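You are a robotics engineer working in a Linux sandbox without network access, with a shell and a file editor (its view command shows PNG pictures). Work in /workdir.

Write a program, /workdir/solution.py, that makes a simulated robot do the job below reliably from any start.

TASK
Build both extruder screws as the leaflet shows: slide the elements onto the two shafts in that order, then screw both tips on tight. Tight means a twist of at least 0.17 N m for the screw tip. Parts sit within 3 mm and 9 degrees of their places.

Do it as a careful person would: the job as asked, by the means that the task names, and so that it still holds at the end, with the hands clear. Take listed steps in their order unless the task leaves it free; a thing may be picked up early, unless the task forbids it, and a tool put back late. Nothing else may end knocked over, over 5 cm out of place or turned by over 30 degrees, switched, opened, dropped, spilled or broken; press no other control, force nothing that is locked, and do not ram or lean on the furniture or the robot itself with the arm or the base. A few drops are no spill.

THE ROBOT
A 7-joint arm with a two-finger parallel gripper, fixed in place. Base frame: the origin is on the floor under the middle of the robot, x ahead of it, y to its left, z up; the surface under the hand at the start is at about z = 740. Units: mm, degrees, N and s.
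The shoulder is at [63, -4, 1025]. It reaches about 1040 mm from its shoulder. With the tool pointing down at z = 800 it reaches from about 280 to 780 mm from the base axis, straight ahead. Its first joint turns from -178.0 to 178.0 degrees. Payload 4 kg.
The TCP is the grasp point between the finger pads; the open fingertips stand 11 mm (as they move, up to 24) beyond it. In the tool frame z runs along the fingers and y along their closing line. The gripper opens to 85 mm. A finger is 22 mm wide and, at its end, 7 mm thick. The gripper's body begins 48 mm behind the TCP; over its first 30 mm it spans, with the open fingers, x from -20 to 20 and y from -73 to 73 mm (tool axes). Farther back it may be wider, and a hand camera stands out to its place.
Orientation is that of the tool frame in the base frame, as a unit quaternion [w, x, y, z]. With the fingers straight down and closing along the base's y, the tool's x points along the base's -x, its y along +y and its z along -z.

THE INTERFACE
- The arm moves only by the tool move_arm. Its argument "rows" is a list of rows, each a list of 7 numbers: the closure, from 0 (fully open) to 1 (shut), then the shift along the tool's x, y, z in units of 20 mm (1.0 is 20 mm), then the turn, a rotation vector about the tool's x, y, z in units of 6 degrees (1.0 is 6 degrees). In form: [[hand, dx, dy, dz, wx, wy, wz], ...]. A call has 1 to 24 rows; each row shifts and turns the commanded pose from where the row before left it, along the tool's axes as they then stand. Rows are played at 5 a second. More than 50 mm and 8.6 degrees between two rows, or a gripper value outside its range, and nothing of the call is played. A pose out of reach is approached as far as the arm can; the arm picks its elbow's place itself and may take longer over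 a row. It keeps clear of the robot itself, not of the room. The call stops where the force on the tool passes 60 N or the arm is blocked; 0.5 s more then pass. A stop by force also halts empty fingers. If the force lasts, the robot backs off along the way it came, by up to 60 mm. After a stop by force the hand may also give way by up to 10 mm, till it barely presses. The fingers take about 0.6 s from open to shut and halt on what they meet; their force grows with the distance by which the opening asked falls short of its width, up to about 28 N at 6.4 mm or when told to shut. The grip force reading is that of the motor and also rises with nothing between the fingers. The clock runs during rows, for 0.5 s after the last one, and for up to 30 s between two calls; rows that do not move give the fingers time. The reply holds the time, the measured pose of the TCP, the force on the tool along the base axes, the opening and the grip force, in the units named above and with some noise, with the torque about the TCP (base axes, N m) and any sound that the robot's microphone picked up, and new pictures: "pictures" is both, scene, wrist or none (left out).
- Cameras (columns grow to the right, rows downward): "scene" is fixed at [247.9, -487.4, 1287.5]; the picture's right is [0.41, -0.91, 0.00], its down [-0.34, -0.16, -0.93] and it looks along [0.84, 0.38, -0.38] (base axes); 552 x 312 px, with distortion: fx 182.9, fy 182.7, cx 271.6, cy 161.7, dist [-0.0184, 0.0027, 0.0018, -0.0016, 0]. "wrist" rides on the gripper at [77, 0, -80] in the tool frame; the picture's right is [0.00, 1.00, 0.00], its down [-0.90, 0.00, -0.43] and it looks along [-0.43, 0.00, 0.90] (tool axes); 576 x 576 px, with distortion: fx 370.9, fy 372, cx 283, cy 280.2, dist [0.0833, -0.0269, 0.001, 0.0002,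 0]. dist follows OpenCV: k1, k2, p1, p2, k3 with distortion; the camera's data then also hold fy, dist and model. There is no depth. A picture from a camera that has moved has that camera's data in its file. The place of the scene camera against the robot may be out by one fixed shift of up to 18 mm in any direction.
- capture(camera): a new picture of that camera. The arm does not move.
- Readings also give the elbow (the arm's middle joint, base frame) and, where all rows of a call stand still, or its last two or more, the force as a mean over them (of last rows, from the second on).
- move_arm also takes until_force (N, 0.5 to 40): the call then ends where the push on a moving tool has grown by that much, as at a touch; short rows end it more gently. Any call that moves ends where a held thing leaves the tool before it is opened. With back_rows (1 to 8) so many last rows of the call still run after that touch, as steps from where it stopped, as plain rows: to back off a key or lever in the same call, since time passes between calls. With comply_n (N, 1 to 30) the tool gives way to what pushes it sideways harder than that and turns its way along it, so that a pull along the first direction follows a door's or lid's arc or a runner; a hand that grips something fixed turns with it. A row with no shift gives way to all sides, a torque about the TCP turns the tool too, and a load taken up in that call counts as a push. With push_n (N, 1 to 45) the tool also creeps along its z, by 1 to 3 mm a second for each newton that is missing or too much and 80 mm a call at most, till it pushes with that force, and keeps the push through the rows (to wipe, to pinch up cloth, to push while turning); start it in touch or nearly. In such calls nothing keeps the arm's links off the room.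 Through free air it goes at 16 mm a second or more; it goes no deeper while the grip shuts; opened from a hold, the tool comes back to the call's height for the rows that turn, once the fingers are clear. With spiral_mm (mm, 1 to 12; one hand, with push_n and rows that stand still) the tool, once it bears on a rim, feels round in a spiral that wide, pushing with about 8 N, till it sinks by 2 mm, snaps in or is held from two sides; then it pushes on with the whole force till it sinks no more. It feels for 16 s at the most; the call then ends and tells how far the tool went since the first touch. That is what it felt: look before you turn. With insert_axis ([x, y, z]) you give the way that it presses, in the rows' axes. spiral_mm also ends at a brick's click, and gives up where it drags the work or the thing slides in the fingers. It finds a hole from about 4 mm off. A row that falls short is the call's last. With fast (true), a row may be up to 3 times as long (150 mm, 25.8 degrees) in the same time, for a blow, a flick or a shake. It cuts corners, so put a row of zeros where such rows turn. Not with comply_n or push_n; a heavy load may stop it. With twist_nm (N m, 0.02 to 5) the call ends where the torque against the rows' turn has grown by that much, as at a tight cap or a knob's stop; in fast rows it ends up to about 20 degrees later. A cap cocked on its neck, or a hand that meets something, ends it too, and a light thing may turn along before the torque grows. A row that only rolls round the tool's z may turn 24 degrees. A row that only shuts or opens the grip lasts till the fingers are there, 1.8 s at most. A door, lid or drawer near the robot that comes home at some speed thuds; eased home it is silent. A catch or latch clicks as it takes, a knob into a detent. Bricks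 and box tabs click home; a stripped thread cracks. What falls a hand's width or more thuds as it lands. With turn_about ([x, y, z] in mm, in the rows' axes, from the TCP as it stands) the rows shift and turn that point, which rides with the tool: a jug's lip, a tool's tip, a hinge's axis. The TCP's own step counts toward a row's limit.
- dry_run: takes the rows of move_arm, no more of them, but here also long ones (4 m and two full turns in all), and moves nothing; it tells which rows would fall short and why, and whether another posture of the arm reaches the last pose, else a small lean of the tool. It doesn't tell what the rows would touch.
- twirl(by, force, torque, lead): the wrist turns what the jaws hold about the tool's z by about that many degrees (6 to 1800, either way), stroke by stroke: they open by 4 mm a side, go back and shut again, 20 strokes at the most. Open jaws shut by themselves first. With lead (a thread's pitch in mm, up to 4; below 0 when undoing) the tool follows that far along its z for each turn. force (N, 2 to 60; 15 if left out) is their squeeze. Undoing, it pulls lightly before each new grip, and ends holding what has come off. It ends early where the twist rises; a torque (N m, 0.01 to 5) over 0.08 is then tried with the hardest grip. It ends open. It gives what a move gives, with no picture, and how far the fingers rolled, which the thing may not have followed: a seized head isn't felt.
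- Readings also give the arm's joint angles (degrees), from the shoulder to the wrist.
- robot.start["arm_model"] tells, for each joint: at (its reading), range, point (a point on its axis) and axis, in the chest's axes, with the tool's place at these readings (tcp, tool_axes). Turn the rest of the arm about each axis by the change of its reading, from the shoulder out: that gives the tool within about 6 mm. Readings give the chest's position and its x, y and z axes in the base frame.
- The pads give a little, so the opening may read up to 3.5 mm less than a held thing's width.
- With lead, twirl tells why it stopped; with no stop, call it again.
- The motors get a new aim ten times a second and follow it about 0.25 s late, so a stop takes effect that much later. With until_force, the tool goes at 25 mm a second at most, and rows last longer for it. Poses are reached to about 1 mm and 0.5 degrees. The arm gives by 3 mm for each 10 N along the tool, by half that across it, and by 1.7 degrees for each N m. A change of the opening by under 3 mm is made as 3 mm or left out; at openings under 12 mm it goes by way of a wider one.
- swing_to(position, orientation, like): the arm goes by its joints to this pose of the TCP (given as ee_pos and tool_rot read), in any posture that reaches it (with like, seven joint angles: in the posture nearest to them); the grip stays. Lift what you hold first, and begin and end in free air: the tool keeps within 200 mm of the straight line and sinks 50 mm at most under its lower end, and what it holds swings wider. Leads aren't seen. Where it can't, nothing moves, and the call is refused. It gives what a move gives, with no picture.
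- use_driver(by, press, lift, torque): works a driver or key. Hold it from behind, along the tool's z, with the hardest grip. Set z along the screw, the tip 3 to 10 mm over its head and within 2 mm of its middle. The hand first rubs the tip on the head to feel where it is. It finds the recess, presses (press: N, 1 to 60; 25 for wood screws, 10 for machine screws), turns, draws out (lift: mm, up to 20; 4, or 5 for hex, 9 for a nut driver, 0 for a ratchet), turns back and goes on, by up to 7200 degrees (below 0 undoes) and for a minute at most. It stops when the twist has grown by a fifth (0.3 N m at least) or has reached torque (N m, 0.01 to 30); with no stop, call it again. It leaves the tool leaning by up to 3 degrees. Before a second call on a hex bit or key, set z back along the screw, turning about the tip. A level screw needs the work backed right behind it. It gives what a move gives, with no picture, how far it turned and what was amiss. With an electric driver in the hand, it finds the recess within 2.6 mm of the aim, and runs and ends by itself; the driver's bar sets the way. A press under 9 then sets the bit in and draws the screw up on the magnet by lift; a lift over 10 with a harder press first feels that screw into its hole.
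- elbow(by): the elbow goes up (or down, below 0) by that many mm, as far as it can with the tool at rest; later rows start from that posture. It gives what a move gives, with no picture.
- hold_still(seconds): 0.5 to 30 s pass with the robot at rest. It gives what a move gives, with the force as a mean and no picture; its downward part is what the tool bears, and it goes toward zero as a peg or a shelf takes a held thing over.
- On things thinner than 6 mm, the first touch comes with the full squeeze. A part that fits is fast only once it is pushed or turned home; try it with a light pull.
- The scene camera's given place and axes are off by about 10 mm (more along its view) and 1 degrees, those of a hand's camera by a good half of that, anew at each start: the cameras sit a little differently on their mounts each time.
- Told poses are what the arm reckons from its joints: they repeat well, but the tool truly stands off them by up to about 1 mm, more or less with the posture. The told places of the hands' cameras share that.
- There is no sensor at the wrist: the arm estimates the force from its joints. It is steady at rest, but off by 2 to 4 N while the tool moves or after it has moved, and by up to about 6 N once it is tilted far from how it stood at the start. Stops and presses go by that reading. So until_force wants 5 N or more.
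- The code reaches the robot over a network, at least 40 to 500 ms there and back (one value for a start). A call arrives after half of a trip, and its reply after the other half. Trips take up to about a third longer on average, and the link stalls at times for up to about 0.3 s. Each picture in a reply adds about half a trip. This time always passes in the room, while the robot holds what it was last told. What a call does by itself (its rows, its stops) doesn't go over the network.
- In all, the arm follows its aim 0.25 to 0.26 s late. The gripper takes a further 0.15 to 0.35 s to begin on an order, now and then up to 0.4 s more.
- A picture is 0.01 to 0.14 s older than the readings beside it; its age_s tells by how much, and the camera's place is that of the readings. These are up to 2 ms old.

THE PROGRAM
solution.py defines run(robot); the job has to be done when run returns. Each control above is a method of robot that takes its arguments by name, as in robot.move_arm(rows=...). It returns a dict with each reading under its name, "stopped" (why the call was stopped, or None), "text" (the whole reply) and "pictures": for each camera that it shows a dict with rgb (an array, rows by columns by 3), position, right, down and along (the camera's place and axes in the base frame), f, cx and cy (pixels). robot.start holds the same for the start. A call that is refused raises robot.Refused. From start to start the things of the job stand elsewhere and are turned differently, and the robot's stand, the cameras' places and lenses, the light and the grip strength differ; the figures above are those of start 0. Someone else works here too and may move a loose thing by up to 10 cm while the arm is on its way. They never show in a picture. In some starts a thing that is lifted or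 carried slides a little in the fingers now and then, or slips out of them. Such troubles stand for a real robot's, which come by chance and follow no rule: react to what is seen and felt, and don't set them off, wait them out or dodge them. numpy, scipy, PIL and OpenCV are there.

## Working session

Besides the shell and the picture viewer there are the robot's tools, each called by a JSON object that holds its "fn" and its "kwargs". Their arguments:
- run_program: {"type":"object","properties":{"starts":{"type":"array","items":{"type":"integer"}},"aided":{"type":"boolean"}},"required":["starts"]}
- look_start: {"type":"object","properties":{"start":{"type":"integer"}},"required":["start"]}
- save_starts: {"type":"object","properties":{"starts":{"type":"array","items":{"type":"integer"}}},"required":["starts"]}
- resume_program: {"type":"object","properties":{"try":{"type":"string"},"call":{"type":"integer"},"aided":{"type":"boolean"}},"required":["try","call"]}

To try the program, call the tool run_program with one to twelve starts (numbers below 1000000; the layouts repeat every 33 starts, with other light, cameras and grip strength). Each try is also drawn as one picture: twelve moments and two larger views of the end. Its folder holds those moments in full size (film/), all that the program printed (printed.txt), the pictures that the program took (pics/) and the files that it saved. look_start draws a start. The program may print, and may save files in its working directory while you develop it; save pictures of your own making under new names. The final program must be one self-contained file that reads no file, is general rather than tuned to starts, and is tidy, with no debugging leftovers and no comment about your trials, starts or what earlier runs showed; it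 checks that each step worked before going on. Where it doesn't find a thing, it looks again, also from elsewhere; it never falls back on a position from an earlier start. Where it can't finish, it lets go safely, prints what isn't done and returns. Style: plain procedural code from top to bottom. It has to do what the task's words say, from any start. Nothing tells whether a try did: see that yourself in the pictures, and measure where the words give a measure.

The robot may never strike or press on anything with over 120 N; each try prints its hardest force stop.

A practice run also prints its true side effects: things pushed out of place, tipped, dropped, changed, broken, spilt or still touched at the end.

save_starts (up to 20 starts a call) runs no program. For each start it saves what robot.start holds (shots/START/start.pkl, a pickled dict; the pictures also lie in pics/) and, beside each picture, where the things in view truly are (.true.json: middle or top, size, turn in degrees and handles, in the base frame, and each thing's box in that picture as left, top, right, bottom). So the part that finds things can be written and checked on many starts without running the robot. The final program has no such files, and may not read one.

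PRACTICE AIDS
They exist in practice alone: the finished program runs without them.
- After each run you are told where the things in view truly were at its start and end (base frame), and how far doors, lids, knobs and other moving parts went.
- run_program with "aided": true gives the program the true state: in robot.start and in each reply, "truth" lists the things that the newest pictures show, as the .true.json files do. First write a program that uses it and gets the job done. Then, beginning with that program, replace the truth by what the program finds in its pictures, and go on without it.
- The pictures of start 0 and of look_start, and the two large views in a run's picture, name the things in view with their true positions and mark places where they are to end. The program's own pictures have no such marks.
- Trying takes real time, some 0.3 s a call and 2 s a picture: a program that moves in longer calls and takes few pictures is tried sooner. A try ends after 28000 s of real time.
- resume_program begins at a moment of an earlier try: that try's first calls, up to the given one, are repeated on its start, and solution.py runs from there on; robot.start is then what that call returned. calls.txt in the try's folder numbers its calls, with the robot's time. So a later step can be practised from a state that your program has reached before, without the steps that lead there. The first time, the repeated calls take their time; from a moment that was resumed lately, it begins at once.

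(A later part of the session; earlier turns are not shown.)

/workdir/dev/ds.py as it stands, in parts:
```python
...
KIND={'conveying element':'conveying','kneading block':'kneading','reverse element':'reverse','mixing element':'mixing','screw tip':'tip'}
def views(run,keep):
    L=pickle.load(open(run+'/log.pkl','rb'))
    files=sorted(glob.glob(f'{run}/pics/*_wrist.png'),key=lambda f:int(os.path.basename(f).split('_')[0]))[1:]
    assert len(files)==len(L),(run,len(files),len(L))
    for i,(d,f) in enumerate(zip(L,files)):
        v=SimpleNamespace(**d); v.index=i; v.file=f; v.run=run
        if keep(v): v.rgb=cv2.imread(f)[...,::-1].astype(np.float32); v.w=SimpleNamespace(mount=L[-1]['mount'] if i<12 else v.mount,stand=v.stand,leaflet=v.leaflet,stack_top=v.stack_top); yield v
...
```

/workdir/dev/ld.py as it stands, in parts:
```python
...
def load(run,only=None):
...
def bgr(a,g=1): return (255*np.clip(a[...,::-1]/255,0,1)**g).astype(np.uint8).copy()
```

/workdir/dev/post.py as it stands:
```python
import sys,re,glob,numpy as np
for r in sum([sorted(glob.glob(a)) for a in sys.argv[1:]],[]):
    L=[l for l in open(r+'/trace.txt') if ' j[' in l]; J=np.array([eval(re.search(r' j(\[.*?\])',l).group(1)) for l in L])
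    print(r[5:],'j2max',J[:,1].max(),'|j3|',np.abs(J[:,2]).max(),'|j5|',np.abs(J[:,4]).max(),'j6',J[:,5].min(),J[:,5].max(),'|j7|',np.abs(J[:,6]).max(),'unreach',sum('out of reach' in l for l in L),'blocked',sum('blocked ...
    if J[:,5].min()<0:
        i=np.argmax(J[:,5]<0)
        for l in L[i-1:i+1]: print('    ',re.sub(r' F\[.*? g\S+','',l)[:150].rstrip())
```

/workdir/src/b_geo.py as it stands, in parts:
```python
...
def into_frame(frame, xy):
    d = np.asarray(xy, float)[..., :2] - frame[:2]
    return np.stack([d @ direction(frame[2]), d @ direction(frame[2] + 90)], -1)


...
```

{"fn": "run_program", "kwargs": {"starts": [2,4,10,16,19,28,20,23,15,32,24,26], "aided": true}}

```text
start 2: the program ran to its end; ended at 1005 s after 430 calls; force stops 0; side effects: none; picture: runs/034_start2/film.png
truly, at the start (base frame, mm): conveying element middle [552.0, 171.0, 753.0], turned 109.0 degrees; kneading block middle [544.0, 78.0, 750.0], turned 169.0 degrees; reverse element middle [743.0, 81.0, 747.0], turned 58.0 degrees; conveying element middle [474.0, 303.0, 753.0], turned -167.0 degrees; mixing element middle [401.0, -13.0, 748.0], turned 118.0 degrees; kneading block middle [671.0, 252.0, 750.0], turned -114.0 degrees; conveying element middle [732.0, -150.0, 753.0], turned 159.0 degrees; conveying element middle [670.0, -198.0, 753.0], turned -25.0 degrees; kneading block middle [603.0, -474.0, 750.0], turned -58.0 degrees; reverse element middle [700.0, -25.0, 747.0], turned -125.0 degrees; conveying element middle [483.0, -310.0, 753.0], turned 102.0 degrees; mixing element middle [516.0, -180.0, 748.0], turned 10.0 degrees; kneading block middle [588.0, -362.0, 750.0], turned -151.0 degrees; conveying element middle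 [664.0, -274.0, 753.0], turned 62.0 degrees; screw tip middle [660.0, 151.0, 754.0], turned 133.0 degrees; screw tip middle [514.0, -4.0, 754.0], turned -158.0 degrees
truly, at the end (base frame, mm): conveying element middle [590.0, -5.0, 911.0], turned 86.0 degrees; kneading block middle [590.0, -95.0, 888.0], turned -94.0 degrees; reverse element middle [590.0, -95.0, 829.0], turned 88.0 degrees; conveying element middle [590.0, -5.0, 849.0], turned 88.0 degrees; mixing element middle [590.0, -95.0, 870.0], turned 86.0 degrees; kneading block middle [590.0, -5.0, 812.0], turned 89.0 degrees; conveying element middle [590.0, -95.0, 789.0], turned -91.0 degrees; conveying element middle [590.0, -95.0, 849.0], turned 88.0 degrees; kneading block middle [590.0, -5.0, 888.0], turned -94.0 degrees; reverse element middle [590.0, -5.0, 829.0], turned -91.0 degrees; conveying element middle [590.0, -95.0, 911.0], turned 86.0 degrees; mixing element middle [590.0, -5.0, 870.0], turned -93.0 degrees; kneading block middle [590.0, -95.0, 812.0], turned -91.0 degrees; conveying element middle [590.0, -5.0, 789.0], turned 89.0 degrees; screw tip middle [590.0, -5.0, 938.0], turned -167.0 degrees; screw tip middle [590.0, -95.0, 938.0], turned 43.0 degrees
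Both screws are built and their tips are tight.

start 4: the program ran to its end; ended at 1004 s after 406 calls; force stops 0; side effects: none; picture: runs/034_start4/film.png
truly, at the start (base frame, mm): conveying element middle [641.0, 524.0, 753.0], turned 108.0 degrees; kneading block middle [706.0, 251.0, 750.0], turned -81.0 degrees; reverse element middle [665.0, 340.0, 747.0], turned 37.0 degrees; conveying element middle [590.0, 462.0, 753.0], turned -102.0 degrees; mixing element middle [642.0, 408.0, 748.0], turned -110.0 degrees; kneading block middle [408.0, 273.0, 750.0], turned -148.0 degrees; conveying element middle [670.0, 105.0, 753.0], turned 107.0 degrees; conveying element middle [600.0, 0.0, 753.0], turned -61.0 degrees; kneading block middle [434.0, -192.0, 750.0], turned -106.0 degrees; reverse element middle [603.0, -158.0, 747.0], turned -63.0 degrees; conveying element middle [608.0, -73.0, 753.0], turned 131.0 degrees; mixing element middle [675.0, -1.0, 748.0], turned 36.0 degrees; kneading block middle [498.0, 55.0, 750.0], turned 90.0 degrees; conveying element middle [476.0, -74.0, 753.0], turned -179.0 degrees; screw tip middle [558.0, 351.0, 754.0], turned 98.0 degrees; screw tip middle [488.0, 225.0, 754.0], turned 49.0 degrees
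truly, at the end (base frame, mm): conveying element middle [590.0, 105.0, 849.0], turned 88.0 degrees; kneading block middle [590.0, 195.0, 812.0], turned -92.0 degrees; reverse element middle [590.0, 105.0, 829.0], turned 88.0 degrees; conveying element middle [590.0, 195.0, 849.0], turned 87.0 degrees; mixing element middle [590.0, 195.0, 870.0], turned 146.0 degrees; kneading block middle [590.0, 105.0, 888.0], turned -94.0 degrees; conveying element middle [590.0, 105.0, 911.0], turned 85.0 degrees; conveying element middle [590.0, 105.0, 789.0], turned -91.0 degrees; kneading block middle [590.0, 195.0, 888.0], turned -95.0 degrees; reverse element middle [590.0, 195.0, 829.0], turned -92.0 degrees; conveying element middle [590.0, 195.0, 789.0], turned 89.0 degrees; mixing element middle [590.0, 105.0, 870.0], turned 28.0 degrees; kneading block middle [590.0, 105.0, 812.0], turned 88.0 degrees; conveying element middle [590.0, 195.0, 911.0], turned 89.0 degrees; screw tip middle [590.0, 195.0, 938.0], turned 150.0 degrees; screw tip middle [590.0, 105.0, 938.0], turned 94.0 degrees
Both screws are built and their tips are tight.

start 10: the program ran to its end; ended at 964 s after 420 calls; force stops 0; side effects: none; picture: runs/034_start10/film.png
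truly, at the start (base frame, mm): conveying element middle [710.0, 160.0, 753.0], turned 32.0 degrees; kneading block middle [484.0, 237.0, 750.0], turned 27.0 degrees; reverse element middle [627.0, 203.0, 747.0], turned -120.0 degrees; conveying element middle [596.0, 359.0, 753.0], turned 70.0 degrees; mixing element middle [429.0, 54.0, 748.0], turned 21.0 degrees; kneading block middle [517.0, 398.0, 750.0], turned -70.0 degrees; conveying element middle [541.0, 276.0, 753.0], turned 62.0 degrees; conveying element middle [557.0, -191.0, 753.0], turned 31.0 degrees; kneading block middle [715.0, -1.0, 750.0], turned -81.0 degrees; reverse element middle [691.0, -278.0, 747.0], turned 61.0 degrees; conveying element middle [646.0, -76.0, 753.0], turned 48.0 degrees; mixing element middle [403.0, -25.0, 748.0], turned -29.0 degrees; kneading block middle [720.0, -181.0, 750.0], turned 42.0 degrees; conveying element middle [637.0, 116.0, 753.0], turned -61.0 degrees; screw tip middle [661.0, 419.0, 754.0], turned 173.0 degrees; screw tip middle [625.0, 63.0, 754.0], turned -78.0 degrees
truly, at the end (base frame, mm): conveying element middle [540.0, 145.0, 789.0], turned -90.0 degrees; kneading block middle [540.0, 55.0, 888.0], turned 87.0 degrees; reverse element middle [540.0, 55.0, 829.0], turned -91.0 degrees; conveying element middle [540.0, 55.0, 789.0], turned 90.0 degrees; mixing element middle [540.0, 145.0, 870.0], turned -93.0 degrees; kneading block middle [540.0, 55.0, 812.0], turned -91.0 degrees; conveying element middle [540.0, 55.0, 911.0], turned 88.0 degrees; conveying element middle [540.0, 55.0, 849.0], turned 89.0 degrees; kneading block middle [540.0, 145.0, 888.0], turned -93.0 degrees; reverse element middle [540.0, 145.0, 829.0], turned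 89.0 degrees; conveying element middle [540.0, 145.0, 911.0], turned 87.0 degrees; mixing element middle [540.0, 55.0, 870.0], turned -35.0 degrees; kneading block middle [540.0, 145.0, 812.0], turned 89.0 degrees; conveying element middle [540.0, 145.0, 849.0], turned -92.0 degrees; screw tip middle [540.0, 55.0, 938.0], turned -81.0 degrees; screw tip middle [540.0, 145.0, 938.0], turned 15.0 degrees
Both screws are built and their tips are tight.

start 16: the program ran to its end; ended at 954 s after 436 calls; force stops 0; side effects: none; picture: runs/034_start16/film.png
truly, at the start (base frame, mm): conveying element middle [751.0, 23.0, 753.0], turned -173.0 degrees; kneading block middle [736.0, -146.0, 750.0], turned -140.0 degrees; reverse element middle [715.0, 199.0, 747.0], turned 21.0 degrees; conveying element middle [414.0, 229.0, 753.0], turned 130.0 degrees; mixing element middle [474.0, 32.0, 748.0], turned 83.0 degrees; kneading block middle [460.0, 93.0, 750.0], turned 100.0 degrees; conveying element middle [603.0, 215.0, 753.0], turned -173.0 degrees; conveying element middle [644.0, -292.0, 753.0], turned -71.0 degrees; kneading block middle [623.0, -363.0, 750.0], turned -38.0 degrees; reverse element middle [549.0, 5.0, 747.0], turned -86.0 degrees; conveying element middle [796.0, -160.0, 753.0], turned 43.0 degrees; mixing element middle [750.0, -311.0, 748.0], turned -137.0 degrees; kneading block middle [742.0, -35.0, 750.0], turned -119.0 degrees; conveying element middle [666.0, -218.0, 753.0], turned 12.0 degrees; screw tip middle [717.0, 294.0, 754.0], turned 174.0 degrees; screw tip middle [442.0, -195.0, 754.0], turned 12.0 degrees
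truly, at the end (base frame, mm): conveying element middle [640.0, 45.0, 789.0], turned 89.0 degrees; kneading block middle [640.0, -45.0, 812.0], turned -91.0 degrees; reverse element middle [640.0, 45.0, 829.0], turned -92.0 degrees; conveying element middle [640.0, 45.0, 911.0], turned 86.0 degrees; mixing element middle [640.0, -45.0, 870.0], turned -152.0 degrees; kneading block middle [640.0, -45.0, 888.0], turned 87.0 degrees; conveying element middle [640.0, 45.0, 849.0], turned 88.0 degrees; conveying element middle [640.0, -45.0, 849.0], turned -92.0 degrees; kneading block middle [640.0, 45.0, 888.0], turned -92.0 degrees; reverse element middle [640.0, -45.0, 829.0], turned -92.0 degrees; conveying element middle [640.0, -45.0, 911.0], turned 86.0 degrees; mixing element middle [640.0, 45.0, 870.0], turned 146.0 degrees; kneading block middle [640.0, 45.0, 812.0], turned -92.0 degrees; conveying element middle [640.0, -45.0, 789.0], turned 90.0 degrees; screw tip middle [640.0, -45.0, 938.0], turned -160.0 degrees; screw tip middle [640.0, 45.0, 938.0], turned 113.0 degrees
Both screws are built and their tips are tight.

start 19: the program ran to its end; ended at 1044 s after 442 calls; force stops 0; side effects: none; picture: runs/034_start19/film.png
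truly, at the start (base frame, mm): conveying element middle [653.0, 214.0, 753.0], turned 105.0 degrees; kneading block middle [628.0, 103.0, 750.0], turned 170.0 degrees; reverse element middle [461.0, -5.0, 747.0], turned -74.0 degrees; conveying element middle [557.0, 170.0, 753.0], turned 5.0 degrees; mixing element middle [384.0, 117.0, 748.0], turned 91.0 degrees; kneading block middle [536.0, 240.0, 750.0], turned 141.0 degrees; conveying element middle [636.0, 163.0, 753.0], turned 94.0 degrees; conveying element middle [697.0, -204.0, 753.0], turned -77.0 degrees; kneading block middle [445.0, -256.0, 750.0], turned 155.0 degrees; reverse element middle [496.0, -143.0, 747.0], turned -50.0 degrees; conveying element middle [378.0, -24.0, 753.0], turned 101.0 degrees; mixing element middle [528.0, -244.0, 748.0], turned -73.0 degrees; kneading block middle [697.0, -28.0, 750.0], turned 51.0 degrees; conveying element middle [639.0, -18.0, 753.0], turned 65.0 degrees; screw tip middle [660.0, 327.0, 754.0], turned 170.0 degrees; screw tip middle [571.0, -343.0, 754.0], turned -60.0 degrees
truly, at the end (base frame, mm): conveying element middle [540.0, 45.0, 789.0], turned 89.0 degrees; kneading block middle [540.0, -45.0, 812.0], turned -91.0 degrees; reverse element middle [540.0, -45.0, 829.0], turned -92.0 degrees; conveying element middle [540.0, -45.0, 911.0], turned 86.0 degrees; mixing element middle [540.0, -45.0, 870.0], turned 27.0 degrees; kneading block middle [540.0, -45.0, 888.0], turned 86.0 degrees; conveying element middle [540.0, -45.0, 789.0], turned 89.0 degrees; conveying element middle [540.0, -45.0, 849.0], turned -92.0 degrees; kneading block middle [540.0, 45.0, 812.0], turned 88.0 degrees; reverse element middle [540.0, 45.0, 829.0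], turned -93.0 degrees; conveying element middle [540.0, 45.0, 911.0], turned 85.0 degrees; mixing element middle [540.0, 45.0, 870.0], turned -33.0 degrees; kneading block middle [540.0, 45.0, 888.0], turned 85.0 degrees; conveying element middle [540.0, 45.0, 849.0], turned 87.0 degrees; screw tip middle [540.0, -45.0, 938.0], turned -171.0 degrees; screw tip middle [540.0, 45.0, 938.0], turned 41.0 degrees
Both screws are built and their tips are tight.

start 28: the program ran to its end; ended at 914 s after 446 calls; force stops 0; side effects: none; picture: runs/034_start28/film.png
truly, at the start (base frame, mm): conveying element middle [787.0, 67.0, 753.0], turned -176.0 degrees; kneading block middle [796.0, 280.0, 750.0], turned -16.0 degrees; reverse element middle [552.0, 39.0, 747.0], turned 125.0 degrees; conveying element middle [738.0, 95.0, 753.0], turned 168.0 degrees; mixing element middle [678.0, -186.0, 748.0], turned -13.0 degrees; kneading block middle [753.0, -12.0, 750.0], turned 68.0 degrees; conveying element middle [752.0, -168.0, 753.0], turned -20.0 degrees; conveying element middle [517.0, -272.0, 753.0], turned 102.0 degrees; kneading block middle [602.0, -284.0, 750.0], turned -79.0 degrees; reverse element middle [723.0, -100.0, 747.0], turned 105.0 degrees; conveying element middle [562.0, -105.0, 753.0], turned 83.0 degrees; mixing element middle [700.0, -20.0, 748.0], turned -167.0 degrees; kneading block middle [795.0, -255.0, 750.0], turned 169.0 degrees; conveying element middle [701.0, -394.0, 753.0], turned -177.0 degrees; screw tip middle [461.0, -93.0, 754.0], turned -144.0 degrees; screw tip middle [705.0, -284.0, 754.0], turned -76.0 degrees
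truly, at the end (base frame, mm): conveying element middle [640.0, -94.0, 789.0], turned -90.0 degrees; kneading block middle [640.0, -95.0, 812.0], turned 89.0 degrees; reverse element middle [640.0, -5.0, 829.0], turned 88.0 degrees; conveying element middle [640.0, -5.0, 849.0], turned 87.0 degrees; mixing element middle [640.0, -5.0, 870.0], turned -93.0 degrees; kneading block middle [640.0, -5.0, 888.0], turned 87.0 degrees; conveying element middle [640.0, -95.0, 911.0], turned -93.0 degrees; conveying element middle [640.0, -5.0, 789.0], turned 90.0 degrees; kneading block middle [640.0, -5.0, 812.0], turned -91.0 degrees; reverse element middle [640.0, -95.0, 829.0], turned -92.0 degrees; conveying element middle [640.0, -5.0, 911.0], turned 86.0 degrees; mixing element middle [640.0, -95.0, 870.0], turned -93.0 degrees; kneading block middle [640.0, -95.0, 888.0], turned 86.0 degrees; conveying element middle [640.0, -95.0, 849.0], turned -92.0 degrees; screw tip middle [640.0, -5.0, 938.0], turned -67.0 degrees; screw tip middle [640.0, -95.0, 938.0], turned -15.0 degrees
Both screws are built and their tips are tight.

start 20: the program ran to its end; ended at 842 s after 411 calls; force stops 0; side effects: none; picture: runs/034_start20/film.png
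truly, at the start (base frame, mm): conveying element middle [462.0, 142.0, 753.0], turned 147.0 degrees; kneading block middle [398.0, 228.0, 750.0], turned 146.0 degrees; reverse element middle [651.0, 4.0, 747.0], turned -180.0 degrees; conveying element middle [622.0, 135.0, 753.0], turned 178.0 degrees; mixing element middle [470.0, 253.0, 748.0], turned -29.0 degrees; kneading block middle [648.0, 223.0, 750.0], turned -71.0 degrees; conveying element middle [641.0, -64.0, 753.0], turned 82.0 degrees; conveying element middle [401.0, 36.0, 753.0], turned -1.0 degrees; kneading block middle [420.0, -69.0, 750.0], turned 107.0 degrees; reverse element middle [642.0, -346.0, 747.0], turned 150.0 degrees; conveying element middle [706.0, -126.0, 753.0], turned 26.0 degrees; mixing element middle [606.0, -264.0, 748.0], turned 122.0 degrees; kneading block middle [526.0, -138.0, 750.0], turned 123.0 degrees; conveying element middle [351.0, -260.0, 753.0], turned 109.0 degrees; screw tip middle [788.0, 210.0, 754.0], turned 158.0 degrees; screw tip middle [672.0, 72.0, 754.0], turned -85.0 degrees
truly, at the end (base frame, mm): conveying element middle [540.0, 45.0, 911.0], turned -94.0 degrees; kneading block middle [540.0, 45.0, 888.0], turned 87.0 degrees; reverse element middle [540.0, 45.0, 829.0], turned 89.0 degrees; conveying element middle [540.0, 45.0, 849.0], turned 87.0 degrees; mixing element middle [540.0, -45.0, 870.0], turned -93.0 degrees; kneading block middle [540.0, 45.0, 812.0], turned -90.0 degrees; conveying element middle [540.0, 45.0, 789.0], turned 90.0 degrees; conveying element middle [540.0, -45.0, 911.0], turned 86.0 degrees; kneading block middle [540.0, -45.0, 888.0], turned 86.0 degrees; reverse element middle [540.0, -45.0, 829.0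], turned -91.0 degrees; conveying element middle [540.0, -45.0, 849.0], turned 88.0 degrees; mixing element middle [540.0, 45.0, 870.0], turned 147.0 degrees; kneading block middle [540.0, -45.0, 812.0], turned 89.0 degrees; conveying element middle [540.0, -45.0, 789.0], turned -91.0 degrees; screw tip middle [540.0, -45.0, 938.0], turned -179.0 degrees; screw tip middle [540.0, 45.0, 938.0], turned -17.0 degrees
Both screws are built and their tips are tight.

start 23: the program ran to its end; ended at 1163 s after 529 calls; force stops 0; side effects: none; picture: runs/034_start23/film.png
truly, at the start (base frame, mm): conveying element middle [456.0, -62.0, 753.0], turned 149.0 degrees; kneading block middle [653.0, -400.0, 750.0], turned 27.0 degrees; reverse element middle [558.0, -131.0, 747.0], turned -119.0 degrees; conveying element middle [612.0, -180.0, 753.0], turned -86.0 degrees; mixing element middle [337.0, -185.0, 748.0], turned -178.0 degrees; kneading block middle [687.0, -293.0, 750.0], turned 140.0 degrees; conveying element middle [400.0, -331.0, 753.0], turned 49.0 degrees; conveying element middle [396.0, -526.0, 753.0], turned -7.0 degrees; kneading block middle [554.0, -506.0, 750.0], turned -71.0 degrees; reverse element middle [267.0, -315.0, 747.0], turned -120.0 degrees; conveying element middle [328.0, -341.0, 753.0], turned -119.0 degrees; mixing element middle [242.0, -697.0, 748.0], turned 63.0 degrees; kneading block middle [414.0, -624.0, 750.0], turned -179.0 degrees; conveying element middle [576.0, -397.0, 753.0], turned -79.0 degrees; screw tip middle [526.0, -230.0, 754.0], turned 133.0 degrees; screw tip middle [465.0, -456.0, 754.0], turned -59.0 degrees
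truly, at the end (base frame, mm): conveying element middle [484.0, -350.0, 911.0], turned -139.0 degrees; kneading block middle [484.0, -350.0, 888.0], turned 41.0 degrees; reverse element middle [484.0, -350.0, 829.0], turned -137.0 degrees; conveying element middle [421.0, -414.0, 789.0], turned -136.0 degrees; mixing element middle [484.0, -350.0, 870.0], turned 42.0 degrees; kneading block middle [420.0, -414.0, 888.0], turned 43.0 degrees; conveying element middle [421.0, -414.0, 911.0], turned 41.0 degrees; conveying element middle [484.0, -350.0, 849.0], turned 43.0 degrees; kneading block middle [484.0, -350.0, 812.0], turned -136.0 degrees; reverse element middle [421.0, -414.0, 829.0], turned -137.0 degrees; conveying element middle [421.0, -414.0, 849.0], turned -138.0 degrees; mixing element middle [421.0, -414.0, 870.0], turned -20.0 degrees; kneading block middle [421.0, -414.0, 812.0], turned -136.0 degrees; conveying element middle [484.0, -350.0, 789.0], turned -136.0 degrees; screw tip middle [484.0, -350.0, 938.0], turned -166.0 degrees; screw tip middle [421.0, -414.0, 938.0], turned 11.0 degrees
Both screws are built and their tips are tight.

start 15: the program ran to its end; ended at 809 s after 401 calls; force stops 0; side effects: none; picture: runs/034_start15/film.png
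truly, at the start (base frame, mm): conveying element middle [570.0, -3.0, 753.0], turned -141.0 degrees; kneading block middle [611.0, 101.0, 750.0], turned -116.0 degrees; reverse element middle [676.0, 208.0, 747.0], turned 46.0 degrees; conveying element middle [462.0, 246.0, 753.0], turned -143.0 degrees; mixing element middle [636.0, 284.0, 748.0], turned 142.0 degrees; kneading block middle [758.0, 161.0, 750.0], turned -68.0 degrees; conveying element middle [837.0, 18.0, 753.0], turned 60.0 degrees; conveying element middle [687.0, -328.0, 753.0], turned -105.0 degrees; kneading block middle [616.0, -184.0, 750.0], turned 100.0 degrees; reverse element middle [626.0, -25.0, 747.0], turned -62.0 degrees; conveying element middle [828.0, -162.0, 753.0], turned 106.0 degrees; mixing element middle [734.0, -181.0, 748.0], turned -127.0 degrees; kneading block middle [633.0, -250.0, 750.0], turned -166.0 degrees; conveying element middle [774.0, -21.0, 753.0], turned -129.0 degrees; screw tip middle [635.0, -128.0, 754.0], turned 164.0 degrees; screw tip middle [546.0, -238.0, 754.0], turned 3.0 degrees
truly, at the end (base frame, mm): conveying element middle [690.0, 45.0, 789.0], turned -91.0 degrees; kneading block middle [690.0, 45.0, 888.0], turned -94.0 degrees; reverse element middle [690.0, 45.0, 829.0], turned -91.0 degrees; conveying element middle [690.0, -45.0, 789.0], turned -91.0 degrees; mixing element middle [690.0, 45.0, 870.0], turned 27.0 degrees; kneading block middle [690.0, -45.0, 888.0], turned -93.0 degrees; conveying element middle [690.0, 45.0, 911.0], turned 86.0 degrees; conveying element middle [690.0, -45.0, 849.0], turned -91.0 degrees; kneading block middle [690.0, -45.0, 812.0], turned 90.0 degrees; reverse element middle [690.0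, -45.0, 829.0], turned -91.0 degrees; conveying element middle [690.0, 45.0, 849.0], turned 87.0 degrees; mixing element middle [690.0, -45.0, 870.0], turned -152.0 degrees; kneading block middle [690.0, 45.0, 812.0], turned 89.0 degrees; conveying element middle [690.0, -45.0, 911.0], turned -93.0 degrees; screw tip middle [690.0, 45.0, 938.0], turned -53.0 degrees; screw tip middle [690.0, -45.0, 938.0], turned 106.0 degrees
Both screws are built and their tips are tight.

start 32: the program ran to its end; ended at 878 s after 430 calls; force stops 0; side effects: none; picture: runs/034_start32/film.png
truly, at the start (base frame, mm): conveying element middle [708.0, 66.0, 753.0], turned -135.0 degrees; kneading block middle [520.0, 356.0, 750.0], turned -124.0 degrees; reverse element middle [694.0, 315.0, 747.0], turned -23.0 degrees; conveying element middle [530.0, 45.0, 753.0], turned 137.0 degrees; mixing element middle [817.0, 89.0, 748.0], turned -66.0 degrees; kneading block middle [685.0, 248.0, 750.0], turned -29.0 degrees; conveying element middle [850.0, 268.0, 753.0], turned 115.0 degrees; conveying element middle [653.0, -211.0, 753.0], turned -163.0 degrees; kneading block middle [571.0, -123.0, 750.0], turned -139.0 degrees; reverse element middle [525.0, 196.0, 747.0], turned -120.0 degrees; conveying element middle [772.0, 4.0, 753.0], turned -145.0 degrees; mixing element middle [508.0, -234.0, 748.0], turned 113.0 degrees; kneading block middle [831.0, -261.0, 750.0], turned 60.0 degrees; conveying element middle [623.0, -334.0, 753.0], turned 108.0 degrees; screw tip middle [468.0, 84.0, 754.0], turned 24.0 degrees; screw tip middle [687.0, -156.0, 754.0], turned -57.0 degrees
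truly, at the end (base frame, mm): conveying element middle [640.0, 5.0, 911.0], turned 86.0 degrees; kneading block middle [640.0, 95.0, 812.0], turned 89.0 degrees; reverse element middle [640.0, 95.0, 829.0], turned -92.0 degrees; conveying element middle [640.0, 95.0, 849.0], turned 88.0 degrees; mixing element middle [640.0, 95.0, 870.0], turned -153.0 degrees; kneading block middle [640.0, 95.0, 888.0], turned -94.0 degrees; conveying element middle [640.0, 5.0, 849.0], turned 87.0 degrees; conveying element middle [640.0, 5.0, 789.0], turned -91.0 degrees; kneading block middle [640.0, 5.0, 812.0], turned -91.0 degrees; reverse element middle [640.0, 5.0, 829.0], turned -92.0 degrees; conveying element middle [640.0, 95.0, 789.0], turned 89.0 degrees; mixing element middle [640.0, 5.0, 870.0], turned 146.0 degrees; kneading block middle [640.0, 5.0, 888.0], turned 86.0 degrees; conveying element middle [640.0, 95.0, 911.0], turned -94.0 degrees; screw tip middle [640.0, 95.0, 938.0], turned 56.0 degrees; screw tip middle [640.0, 5.0, 938.0], turned 31.0 degrees
Both screws are built and their tips are tight.

start 24: the program ran to its end; ended at 1092 s after 497 calls; force stops 0; side effects: none; picture: runs/034_start24/film.png
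truly, at the start (base frame, mm): conveying element middle [373.0, 50.0, 753.0], turned 18.0 degrees; kneading block middle [620.0, 125.0, 750.0], turned 74.0 degrees; reverse element middle [407.0, 289.0, 747.0], turned 110.0 degrees; conveying element middle [630.0, 295.0, 753.0], turned 141.0 degrees; mixing element middle [513.0, 146.0, 748.0], turned 19.0 degrees; kneading block middle [632.0, 215.0, 750.0], turned 55.0 degrees; conveying element middle [652.0, -53.0, 753.0], turned -104.0 degrees; conveying element middle [431.0, -129.0, 753.0], turned 37.0 degrees; kneading block middle [636.0, -295.0, 750.0], turned -176.0 degrees; reverse element middle [716.0, -228.0, 747.0], turned 121.0 degrees; conveying element middle [406.0, -235.0, 753.0], turned 74.0 degrees; mixing element middle [546.0, -143.0, 748.0], turned -134.0 degrees; kneading block middle [482.0, -354.0, 750.0], turned -157.0 degrees; conveying element middle [542.0, -197.0, 753.0], turned -167.0 degrees; screw tip middle [341.0, 191.0, 754.0], turned -113.0 degrees; screw tip middle [715.0, -129.0, 754.0], turned 99.0 degrees
truly, at the end (base frame, mm): conveying element middle [540.0, -45.0, 911.0], turned 90.0 degrees; kneading block middle [540.0, -45.0, 812.0], turned 90.0 degrees; reverse element middle [540.0, -45.0, 829.0], turned 90.0 degrees; conveying element middle [540.0, -45.0, 789.0], turned 90.0 degrees; mixing element middle [540.0, 45.0, 870.0], turned 28.0 degrees; kneading block middle [540.0, 45.0, 888.0], turned -93.0 degrees; conveying element middle [540.0, 45.0, 789.0], turned -91.0 degrees; conveying element middle [540.0, -45.0, 849.0], turned 89.0 degrees; kneading block middle [540.0, 45.0, 812.0], turned 89.0 degrees; reverse element middle [540.0, 45.0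, 829.0], turned 90.0 degrees; conveying element middle [540.0, 45.0, 849.0], turned 88.0 degrees; mixing element middle [540.0, -45.0, 870.0], turned -150.0 degrees; kneading block middle [540.0, -45.0, 888.0], turned 90.0 degrees; conveying element middle [540.0, 45.0, 911.0], turned 87.0 degrees; screw tip middle [540.0, 45.0, 938.0], turned -66.0 degrees; screw tip middle [743.0, -86.0, 752.0], turned 150.0 degrees
Stopped: no tip part was found within reach.
Not done: tip on shaft 2

start 26: the program ran to its end; ended at 1162 s after 488 calls; force stops 0; side effects: none; picture: runs/034_start26/film.png
truly, at the start (base frame, mm): conveying element middle [690.0, 357.0, 753.0], turned 22.0 degrees; kneading block middle [357.0, 101.0, 750.0], turned 94.0 degrees; reverse element middle [522.0, 263.0, 747.0], turned -122.0 degrees; conveying element middle [434.0, 39.0, 753.0], turned 79.0 degrees; mixing element middle [343.0, 7.0, 748.0], turned -108.0 degrees; kneading block middle [608.0, 137.0, 750.0], turned -52.0 degrees; conveying element middle [443.0, 118.0, 753.0], turned 171.0 degrees; conveying element middle [638.0, -104.0, 753.0], turned -123.0 degrees; kneading block middle [555.0, -148.0, 750.0], turned -86.0 degrees; reverse element middle [386.0, -236.0, 747.0], turned 179.0 degrees; conveying element middle [699.0, 68.0, 753.0], turned 160.0 degrees; mixing element middle [664.0, -187.0, 748.0], turned 23.0 degrees; kneading block middle [667.0, 8.0, 750.0], turned -80.0 degrees; conveying element middle [594.0, -232.0, 753.0], turned -158.0 degrees; screw tip middle [714.0, 259.0, 754.0], turned 166.0 degrees; screw tip middle [444.0, -21.0, 754.0], turned -14.0 degrees
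truly, at the end (base frame, mm): conveying element middle [540.0, -45.0, 789.0], turned 89.0 degrees; kneading block middle [540.0, -45.0, 888.0], turned 86.0 degrees; reverse element middle [540.0, 45.0, 829.0], turned 89.0 degrees; conveying element middle [540.0, 45.0, 911.0], turned 86.0 degrees; mixing element middle [540.0, 45.0, 870.0], turned -93.0 degrees; kneading block middle [540.0, -45.0, 812.0], turned -89.0 degrees; conveying element middle [540.0, -45.0, 911.0], turned -94.0 degrees; conveying element middle [540.0, -45.0, 849.0], turned -92.0 degrees; kneading block middle [540.0, 45.0, 888.0], turned -93.0 degrees; reverse element middle [540.0, -45.0, 829.0], turned -90.0 degrees; conveying element middle [540.0, 45.0, 849.0], turned 88.0 degrees; mixing element middle [540.0, -45.0, 870.0], turned -153.0 degrees; kneading block middle [540.0, 45.0, 812.0], turned -92.0 degrees; conveying element middle [540.0, 45.0, 789.0], turned 89.0 degrees; screw tip middle [540.0, -45.0, 938.0], turned -165.0 degrees; screw tip middle [540.0, 45.0, 938.0], turned 129.0 degrees
Both screws are built and their tips are tight.
```

```bash
cd /workdir && python3 dev/post.py 'runs/034_*'; grep -n 'fit_part tip 0' runs/034_start24/trace.txt; awk '/fit_part tip 0/{f=1} f' runs/034_start24/trace.txt | grep -v '^      tip' | sed -E 's/ F\[[^]]*\] Tz\S+//; s/ j\[[^]]*\]//; s/ r[0-9.]+ / /' | cut -c1-190 | head -90
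```

```text
034_start10 j2max 78 |j3| 89 |j5| 59 j6 16 97 |j7| 132 unreach 0 blocked 0 thud 0
034_start15 j2max 72 |j3| 79 |j5| 51 j6 -5 98 |j7| 120 unreach 0 blocked 0 thud 0
     125  descend<come_near t229.0 r200.7 [616.0, -24.6, 813.4] h2 t28 j[-7, 38, -4, 113, -27, 2, 33]
     127  pick<fit_part t231.9 r203.0 [616.6, -26.3, 768.2] h3 t28 j[-11, 44, -9, 113, -25, -5, 34] {'until_force': 8}
034_start16 j2max 73 |j3| 84 |j5| 54 j6 2 96 |j7| 116 unreach 0 blocked 0 thud 0
034_start19 j2max 77 |j3| 96 |j5| 60 j6 -8 96 |j7| 137 unreach 0 blocked 0 thud 0
     110  descend<come_near t249.8 r208.2 [490.5, -136.8, 812.9] h-58 t35 j[35, 43, 47, 129, -18, 0, -43]
     112  pick<fit_part t253.2 r210.8 [490.8, -137.4, 767.5] h-58 t35 j[30, 49, 39, 129, -19, -8, -45] {'until_force': 8}
034_start2 j2max 70 |j3| 83 |j5| 58 j6 10 102 |j7| 133 unreach 0 blocked 0 thud 0
034_start20 j2max 73 |j3| 112 |j5| 70 j6 9 96 |j7| 160 unreach 0 blocked 0 thud 0
034_start23 j2max 77 |j3| 84 |j5| 58 j6 -16 96 |j7| 137 unreach 0 blocked 0 thud 2
     360  descend<come_near t746.9 r596.4 [563.6, -253.2, 813.5] h-22 t28 j[-31, 38, -3, 111, -27, 3, 34]
     362  pick<fit_part t750.5 r599.3 [564.5, -252.7, 768.3] h-22 t28 j[-34, 44, -8, 112, -26, -4, 35] {'until_force': 8}
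034_start24 j2max 79 |j3| 96 |j5| 55 j6 14 100 |j7| 131 unreach 0 blocked 0 thud 0
034_start26 j2max 75 |j3| 91 |j5| 60 j6 2 97 |j7| 134 unreach 0 blocked 0 thud 1
034_start28 j2max 74 |j3| 86 |j5| 74 j6 0 100 |j7| 122 unreach 0 blocked 0 thud 0
034_start32 j2max 73 |j3| 86 |j5| 55 j6 -1 97 |j7| 141 unreach 0 blocked 0 thud 1
     145  descend<come_near t278.4 r232.0 [523.8, 50.4, 813.0] h-39 t35 j[55, 43, 41, 124, 41, 7, -105]
     147  pick<fit_part t281.4 r236.9 [522.7, 51.9, 768.3] h-39 t35 j[57, 52, 44, 124, 38, -1, -107] {'until_force': 8}
034_start4 j2max 72 |j3| 83 |j5| 55 j6 -4 106 |j7| 122 unreach 0 blocked 0 thud 0
     33  descend<come_near t72.4 r56.7 [603.3, -75.6, 813.0] h28 t35 j[-49, 49, -40, 111, 16, 5, 38]
     35  pick<fit_part t76.3 r59.4 [604.7, -74.8, 767.6] h28 t35 j[-46, 54, -36, 112, 17, -1, 39] {'until_force': 8}
609:   # fit_part tip 0 DONE
   # fit_part tip 0 DONE
   # choose_part tip [ 713. -130.] doubt1.9 h-36 t0->0 back0.0 cost2.0 direct1
412  rise<pick t963.2 [540.5, 45.7, 992.2] h53 t0 w37.1 g0.0   
413 elbow travel<hover t965.9 [540.3, 45.7, 991.9] h53 t0 w37.1 g0.1 {'by': 300}  
414  travel<hover t969.3 [713.3, -129.9, 992.1] h-36 t0 w37.1 g0.0   
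415 VIEW 83 pick<fit_part 
   # measure tip [ 714.9 -130. ] z740.0 -> [ 714.4 -129.4] yaw0.0 c1.00 s0.00  TRUE [('tip', [715.0, -129.0, 754.0], 99.0, 0)]
   # measure_lying None
416  travel<hover t971.5 [714.0, -129.2, 991.2] h-36 t0 w37.1 g0.1   
417  descend<come_near t973.6 [713.4, -128.9, 811.7] h-36 t-0 w37.1 g0.0   
418 VIEW 84 pick<fit_part 
   # measure tip [ 714.4 -129.4] z740.0 -> [ 714.  -129.1] yaw0.0 c1.00 s0.00  TRUE [('tip', [715.0, -129.0, 754.0], 99.0, 0)]
419  pick<fit_part t977.1 [713.6, -128.7, 765.1] h-36 t-0 w37.1 g0.0 {'until_force': 8}  
420  set_opening<pick t978.9 [713.8, -128.7, 765.6] h-36 t-0 w23.7 g26.0   
421  rise<pick t980.5 [714.2, -129.0, 915.4] h-36 t0 w0.0 g19.4  stopped in row 5: the held thing left the tool; the commanded pose is now the measured one ['stopped in row 5: the held thing
   # pick h-36 t0->0 back0.0 cost2.1 direct1
422  rise<travel t981.7 [713.6, -128.7, 992.4] h-36 t0 w0.0 g20.0   
423  travel<look_from_above t983.7 [616.3, -110.5, 1061.9] h-11 t16 w0.0 g20.2   
424 VIEW 85 look_from_above<fit_part 
   # choose_part tip [740. -88.] doubt5.3 h3 t28->28 back4.0 cost16.2 direct0
425  set_opening<pick t986.1 [616.4, -110.5, 1061.7] h-11 t16 w36.8 g0.0   
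426  travel<hover t988.0 [730.2, -88.1, 991.8] h3 t28 w36.8 g0.1   
427 VIEW 86 pick<fit_part 
   # measure tip [740.  -88.9] z740.0 -> [740.9 -89. ] yaw0.0 c1.00 s0.00  TRUE [('tip', [743.0, -86.0, 752.0], 150.0, 90)]
   # measure_lying namespace(xy=array([742.85243451, -86.22191121]), axis=np.float64(56.0))
   # pick None
428  travel<look_from_above t990.8 [634.9, -1.3, 1058.5] h-0 t21 w36.8 g0.1   
429 VIEW 87 look_from_above<choose_part 
   # choose_part tip [739. -89.] doubt5.7 h36 t52->52 back6.0 cost32.6 direct0
430  set_opening<pick t993.1 [635.2, -1.3, 1058.1] h0 t20 w42.9 g0.0   
431  travel<hover t996.1 [726.9, -97.2, 990.1] h36 t35 w42.9 g0.1   
432 VIEW 88 pick<fit_part 
   # measure tip [739.9 -88.7] z740.0 -> [741.  -88.8] yaw0.0 c1.00 s0.00  TRUE [('tip', [743.0, -86.0, 752.0], 150.0, 90)]
   # measure_lying namespace(xy=array([742.36040958, -86.16802544]), axis=np.float64(60.0))
   # pick None
433  travel<look_from_above t999.1 [575.3, -1.3, 1069.1] h-0 t10 w42.9 g0.0   
434 VIEW 89 look_from_above<choose_part 
435  travel<look_from_above t1001.5 [452.6, -1.0, 1079.0] h-0 t0 w42.9 g0.1   
436 VIEW 90 look_from_above<choose_part 
437  travel<look_from_above t1003.4 [450.2, -1.5, 1082.3] h0 t-2 w42.9 g0.1   
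438 VIEW 91 look_from_above<choose_part 
439  travel<look_from_above t1005.8 [478.1, -122.9, 1068.0] h-16 t9 w42.9 g0.0   
440 VIEW 92 look_from_above<choose_part 
441  travel<look_from_above t1008.3 [376.3, -231.3, 1080.2] h-36 t0 w42.9 g0.0   
442 VIEW 93 look_from_above<choose_part 
443  travel<look_from_above t1011.2 [181.1, -372.9, 1080.9] h-72 t-0 w42.9 g0.1   
444 VIEW 94 look_from_above<choose_part 
445  travel<look_from_above t1013.9 [347.4, -497.8, 1057.8] h-60 t20 w42.9 g0.0   
446 VIEW 95 look_from_above<choose_part 
447  travel<look_from_above t1017.4 [499.3, -370.4, 1058.2] h-40 t20 w42.9 g0.0   
448 VIEW 96 look_from_above<choose_part 
449  travel<look_from_above t1020.1 [599.9, -197.3, 1058.0] h-20 t20 w42.9 g0.0   
450 VIEW 97 look_from_above<choose_part 
451  travel<look_from_above t1023.4 [476.1, 120.7, 1069.1] h16 t9 w42.9 g0.0   
452 VIEW 98 look_from_above<choose_part 
453  travel<look_from_above t1025.8 [378.2, 229.6, 1079.1] h36 t0 w42.9 g0.0   
454 VIEW 99 look_from_above<choose_part 
455  travel<look_from_above t1029.5 [183.1, 373.8, 1080.1] h72 t-0 w42.9 g0.1   
456 VIEW 100 look_from_above<choose_part 
457  travel<look_from_above t1033.0 [347.5, 497.2, 1058.1] h60 t20 w42.9 g0.1   
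458 VIEW 101 look_from_above<choose_part 
459  travel<look_from_above t1035.8 [501.6, 368.4, 1057.9] h40 t20 w42.9 g0.1   
460 VIEW 102 look_from_above<choose_part 
461  travel<look_from_above t1038.5 [601.2, 196.4, 1058.4] h20 t20 w42.9 g0.1   
462 VIEW 103 look_from_above<choose_part 
463  travel<look_from_above t1041.8 [482.8, 169.1, 1067.8] h-28 t10 w42.9 g0.1   
464 VIEW 104 look_from_above<choose_part 
465  travel<look_from_above t1045.1 [368.9, 287.4, 1076.9] h-9 t3 w42.9 g0.1   
466 VIEW 105 look_from_above<choose_part 
467  travel<look_from_above t1048.0 [139.2, 412.5, 1076.7] h27 t3 w42.9 g0.0   
468 VIEW 106 look_from_above<choose_part 
469  travel<look_from_above t1050.9 [322.1, 523.9, 1059.4] h15 t17 w42.9 g0.1   
470 VIEW 107 look_from_above<choose_part 
471  travel<look_from_above t1053.8 [484.8, 402.5, 1061.8] h-5 t17 w42.9 g0.0   
472 VIEW 108 look_from_above<choose_part 
473  travel<look_from_above t1057.2 [596.2, 232.9, 1060.5] h-25 t17 w42.9 g0.1   
474 VIEW 109 look_from_above<choose_part 
475  travel<look_from_above t1061.0 [592.4, -45.7, 1067.1] h45 t10 w42.9 g0.1   
476 VIEW 110 look_from_above<choose_part 
477  travel<look_from_above t1063.5 [483.5, -171.2, 1069.1] h28 t9 w42.9 g0.1   
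478 VIEW 111 look_from_above<choose_part 
479  travel<look_from_above t1066.8 [368.1, -288.7, 1075.5] h9 t3 w42.9 g0.1   
480 VIEW 112 look_from_above<choose_part 
481  travel<look_from_above t1069.7 [138.6, -414.8, 1076.2] h-27 t3 w42.9 g0.0   
482 VIEW 113 look_from_above<choose_part 
483  travel<look_from_above t1073.2 [320.0, -525.3, 1061.3] h-15 t17 w42.9 g0.0   
484 VIEW 114 look_from_above<choose_part 
485  travel<look_from_above t1075.9 [484.5, -403.3, 1060.7] h5 t17 w42.9 g0.2   
486 VIEW 115 look_from_above<choose_part 
487  travel<look_from_above t1078.7 [596.2, -234.3, 1060.1] h25 t17 w42.9 g0.1   
```

```bash
cd /workdir && python3 - <<'EOF'
import sys; sys.path.insert(0,'/workdir/dev')
from ds import *
run='runs/034_start24'
ims=[]
for v in views(run,lambda v:v.index in(85,86)):
    print(v.leaflet,v.stand, into_frame(v.leaflet,[743,-86]))
    ims.append(bgr(v.rgb))
cv2.imwrite('dev/o.png',np.hstack(ims))
print([t for t in v.truth if t['name'] not in KIND][:5])
EOF
grep -c 'left the tool' runs/034_*/trace.txt; grep -h 'left the tool' runs/034_*/trace.txt | cut -c1-90
```

```text
[751.39509591  14.86198542   2.01501351] [538.80809589  -0.62243981   0.01501351] [ -11.93635048 -100.50443411]
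[751.39509591  14.86198542   2.01501351] [538.80809589  -0.62243981   0.01501351] [ -11.93635048 -100.50443411]
[]
runs/034_start10/trace.txt:1
runs/034_start15/trace.txt:0
runs/034_start16/trace.txt:2
runs/034_start19/trace.txt:1
runs/034_start2/trace.txt:1
runs/034_start20/trace.txt:0
runs/034_start23/trace.txt:4
runs/034_start24/trace.txt:2
runs/034_start26/trace.txt:2
runs/034_start28/trace.txt:1
runs/034_start32/trace.txt:1
runs/034_start4/trace.txt:1
352  rise<pick t791.8 r659.7 [654.2, 417.5, 935.6] h5 t35 F[-0.3, 0.2, 0.7] Tz-0.16 w0.0 g
148  rise<pick t300.1 r245.5 [791.3, -165.8, 958.5] h38 t35 F[2.0, -1.7, -0.4] Tz0.13 w0.0
182  rise<pick t370.1 r296.7 [644.4, -284.7, 989.6] h-97 t35 F[0.8, 0.7, 1.2] Tz0.1 w0.0 g
271  rise<pick t603.6 r487.0 [550.8, 174.0, 924.6] h-36 t35 F[-0.6, -0.1, 0.1] Tz0.15 w0.0
56  rise<pick t113.9 r100.7 [485.5, -303.9, 936.5] h-111 t35 F[-1.3, 2.2, 0.5] Tz0.09 w0.0
185  rise<pick t384.2 r320.8 [243.5, -690.5, 980.6] h-120 t35 F[-0.7, 1.2, 1.1] Tz0.09 w0.
279  rise<pick t585.6 r477.4 [678.2, -295.0, 924.0] h15 t35 F[-0.8, -0.6, -1.5] Tz-0.3 w0.
291  rise<pick t604.4 r490.8 [679.3, -312.6, 935.4] h-63 t35 F[1.1, 1.2, 0.2] Tz-0.22 w0.0
352  rise<pick t732.7 r585.2 [611.0, -165.5, 981.0] h-88 t36 F[-0.5, 1.1, -1.2] Tz-0.13 w0
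100  rise<pick t218.0 r182.1 [473.9, -357.7, 989.9] h15 t35 F[0.5, -0.1, 1.3] Tz-0.02 w0.0
421  rise<pick t980.5 r750.4 [714.2, -129.0, 915.4] h-36 t0 F[0.5, -1.4, -1.6] Tz-0.04 w0.
103  rise<pick t233.9 r187.8 [550.4, -153.2, 992.2] h53 t35 F[0.6, 0.8, -0.5] Tz0.19 w0.0 
210  rise<pick t488.7 r391.0 [659.8, -180.3, 935.3] h-62 t35 F[1.2, 0.1, -0.3] Tz-0.06 w0.
167  rise<pick t321.8 r258.9 [751.4, -161.7, 936.7] h-69 t35 F[-0.2, 0.0, -0.7] Tz0.17 w0.
204  rise<pick t380.2 r318.1 [507.7, -224.3, 992.8] h-92 t35 F[-1.2, -1.7, -0.3] Tz0.02 w1
74  rise<pick t166.5 r129.3 [702.5, 252.9, 936.0] h-19 t35 F[0.7, -0.2, 0.3] Tz-0.09 w0.0 
```

View /workdir/dev/o.png

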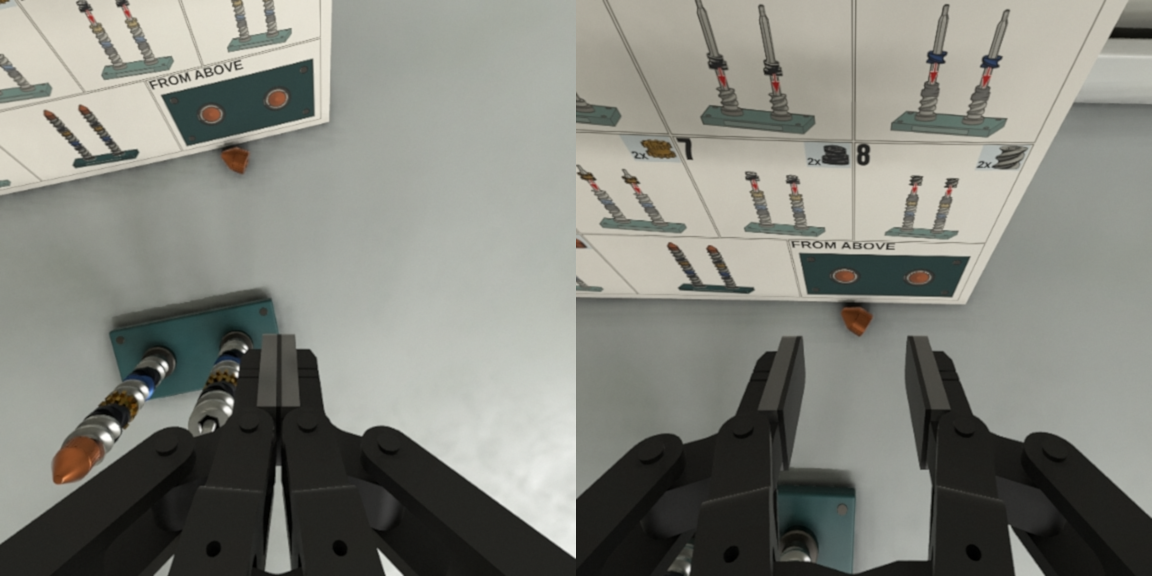

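```bash
cd /workdir && cat > dev/t46.py <<'EOF'
import sys,re,glob,pickle,numpy as np
KIND={'conveying element':'conveying','kneading block':'kneading','reverse element':'reverse','mixing element':'mixing','screw tip':'tip'}
for run in sum([sorted(glob.glob(a)) for a in sys.argv[1:]],[]):
    try: L=pickle.load(open(run+'/log.pkl','rb')); T=open(run+'/trace.txt').read().split('\n')
    except Exception: continue
    kind=None
    for i,l in enumerate(T):
        m=re.search(r'# choose_part (\w+)',l)
        if m: kind=m.group(1)
        if 'left the tool' in l:
            n=int(l.split()[0]); p=np.array(eval(re.search(r' (\[.*?\]) h',l).group(1)))
            before=[d for d in L if d['n']<n][-1]; after=[d for d in L if d['n']>n][:3]
            old=[t['centre'] for t in before['truth'] if KIND.get(t['name'])==kind and np.linalg.norm(np.array(t['centre'][:2])-p[:2])>30]
            res=[]
            for a in after:
                c=[t for t in a['truth'] if KIND.get(t['name'])==kind and t['centre'][2]<785 and all(np.linalg.norm(np.array(t['centre'])-o)>3 for o in old)]
                c=sorted(c,key=lambda t:np.linalg.norm(t['centre'][:2]-p[:2]))[:1]
                res+=['d%.0f tilt%.0f z%.0f'%(np.linalg.norm(t['centre'][:2]-p[:2]),t['tilt'],t['centre'][2]) for t in c]
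            print(run[5:],l.split()[1],kind,'z%.0f'%p[2],res)
EOF
python3 dev/t46.py 'runs/02[2-7]_*' 'runs/03[2-4]_*'
```

```text
022_start28 travel<thread_element conveying z991 ['d267 tilt9 z761', 'd272 tilt0 z753', 'd272 tilt0 z753']
022_start28 rise<pick mixing z955 []
026_start2 rise<pick kneading z991 ['d22 tilt90 z755', 'd22 tilt90 z755', 'd22 tilt90 z755']
026_start28 rise<pick conveying z972 ['d24 tilt0 z753', 'd24 tilt0 z753', 'd24 tilt0 z753']
026_start4 rise<pick conveying z992 ['d44 tilt0 z753', 'd44 tilt0 z753', 'd44 tilt0 z753']
026_start4 rise<pick tip z945 ['d50 tilt90 z752', 'd50 tilt90 z752', 'd50 tilt90 z752']
027_start10 rise<pick None z929 []
027_start17 descend<set_aside None z887 []
027_start23 rise<pick None z898 []
032_start12 rise<pick None z895 []
032_start12 travel<hover None z992 []
032_start13 rise<pick conveying z946 ['d74 tilt180 z753', 'd74 tilt180 z753', 'd74 tilt180 z753']
032_start16 descend<come_near None z884 []
032_start16 rise<pick kneading z993 ['d45 tilt180 z750', 'd45 tilt180 z750', 'd45 tilt180 z750']
032_start16 rise<pick mixing z959 ['d114 tilt180 z748', 'd114 tilt180 z748', 'd114 tilt180 z748']
032_start18 rise<pick conveying z915 []
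032_start18 rise<pick tip z913 ['d43 tilt0 z754', 'd43 tilt0 z754', 'd43 tilt0 z754']
033_start12 rise<pick None z947 []
033_start12 descend<come_near None z848 []
033_start12 lower<set_aside conveying z800 ['d14 tilt180 z753', 'd14 tilt180 z753', 'd14 tilt180 z753']
033_start13 rise<pick conveying z947 ['d51 tilt90 z755', 'd51 tilt90 z755', 'd52 tilt0 z753']
033_start19 rise<pick kneading z912 ['d62 tilt142 z757', 'd62 tilt142 z757', 'd62 tilt142 z757']
034_start10 rise<pick tip z936 ['d83 tilt0 z754', 'd83 tilt0 z754', 'd83 tilt0 z754']
034_start16 rise<pick conveying z958 ['d5 tilt0 z753', 'd5 tilt0 z753', 'd5 tilt0 z753']
034_start16 rise<pick conveying z990 ['d39 tilt0 z753', 'd39 tilt0 z753', 'd39 tilt0 z753']
034_start19 rise<pick conveying z925 ['d40 tilt90 z755', 'd40 tilt90 z755', 'd40 tilt90 z755']
034_start2 rise<pick conveying z936 ['d11 tilt90 z755', 'd11 tilt90 z755', 'd11 tilt90 z755']
034_start23 rise<pick mixing z981 ['d121 tilt180 z748', 'd121 tilt180 z748', 'd121 tilt180 z748']
034_start23 rise<pick kneading z924 ['d25 tilt0 z750', 'd25 tilt0 z750', 'd25 tilt0 z750']
034_start23 rise<pick kneading z935 ['d55 tilt180 z750', 'd55 tilt180 z750', 'd55 tilt180 z750']
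034_start23 rise<pick kneading z981 ['d98 tilt0 z750', 'd98 tilt0 z750', 'd98 tilt0 z750']
034_start24 rise<pick kneading z990 ['d46 tilt180 z750', 'd46 tilt180 z750', 'd46 tilt180 z750']
034_start24 rise<pick tip z915 ['d52 tilt90 z752', 'd52 tilt90 z752', 'd52 tilt90 z752']
034_start26 rise<pick kneading z992 ['d113 tilt0 z750', 'd113 tilt0 z750', 'd113 tilt0 z750']
034_start26 rise<pick mixing z935 ['d40 tilt180 z748', 'd40 tilt180 z748', 'd40 tilt180 z748']
034_start28 rise<pick conveying z937 ['d34 tilt90 z755', 'd34 tilt90 z755', 'd34 tilt90 z755']
034_start32 rise<pick mixing z993 ['d51 tilt90 z755', 'd51 tilt90 z755', 'd62 tilt0 z748']
034_start4 rise<pick kneading z936 ['d44 tilt0 z750', 'd44 tilt0 z750', 'd44 tilt0 z750']
```

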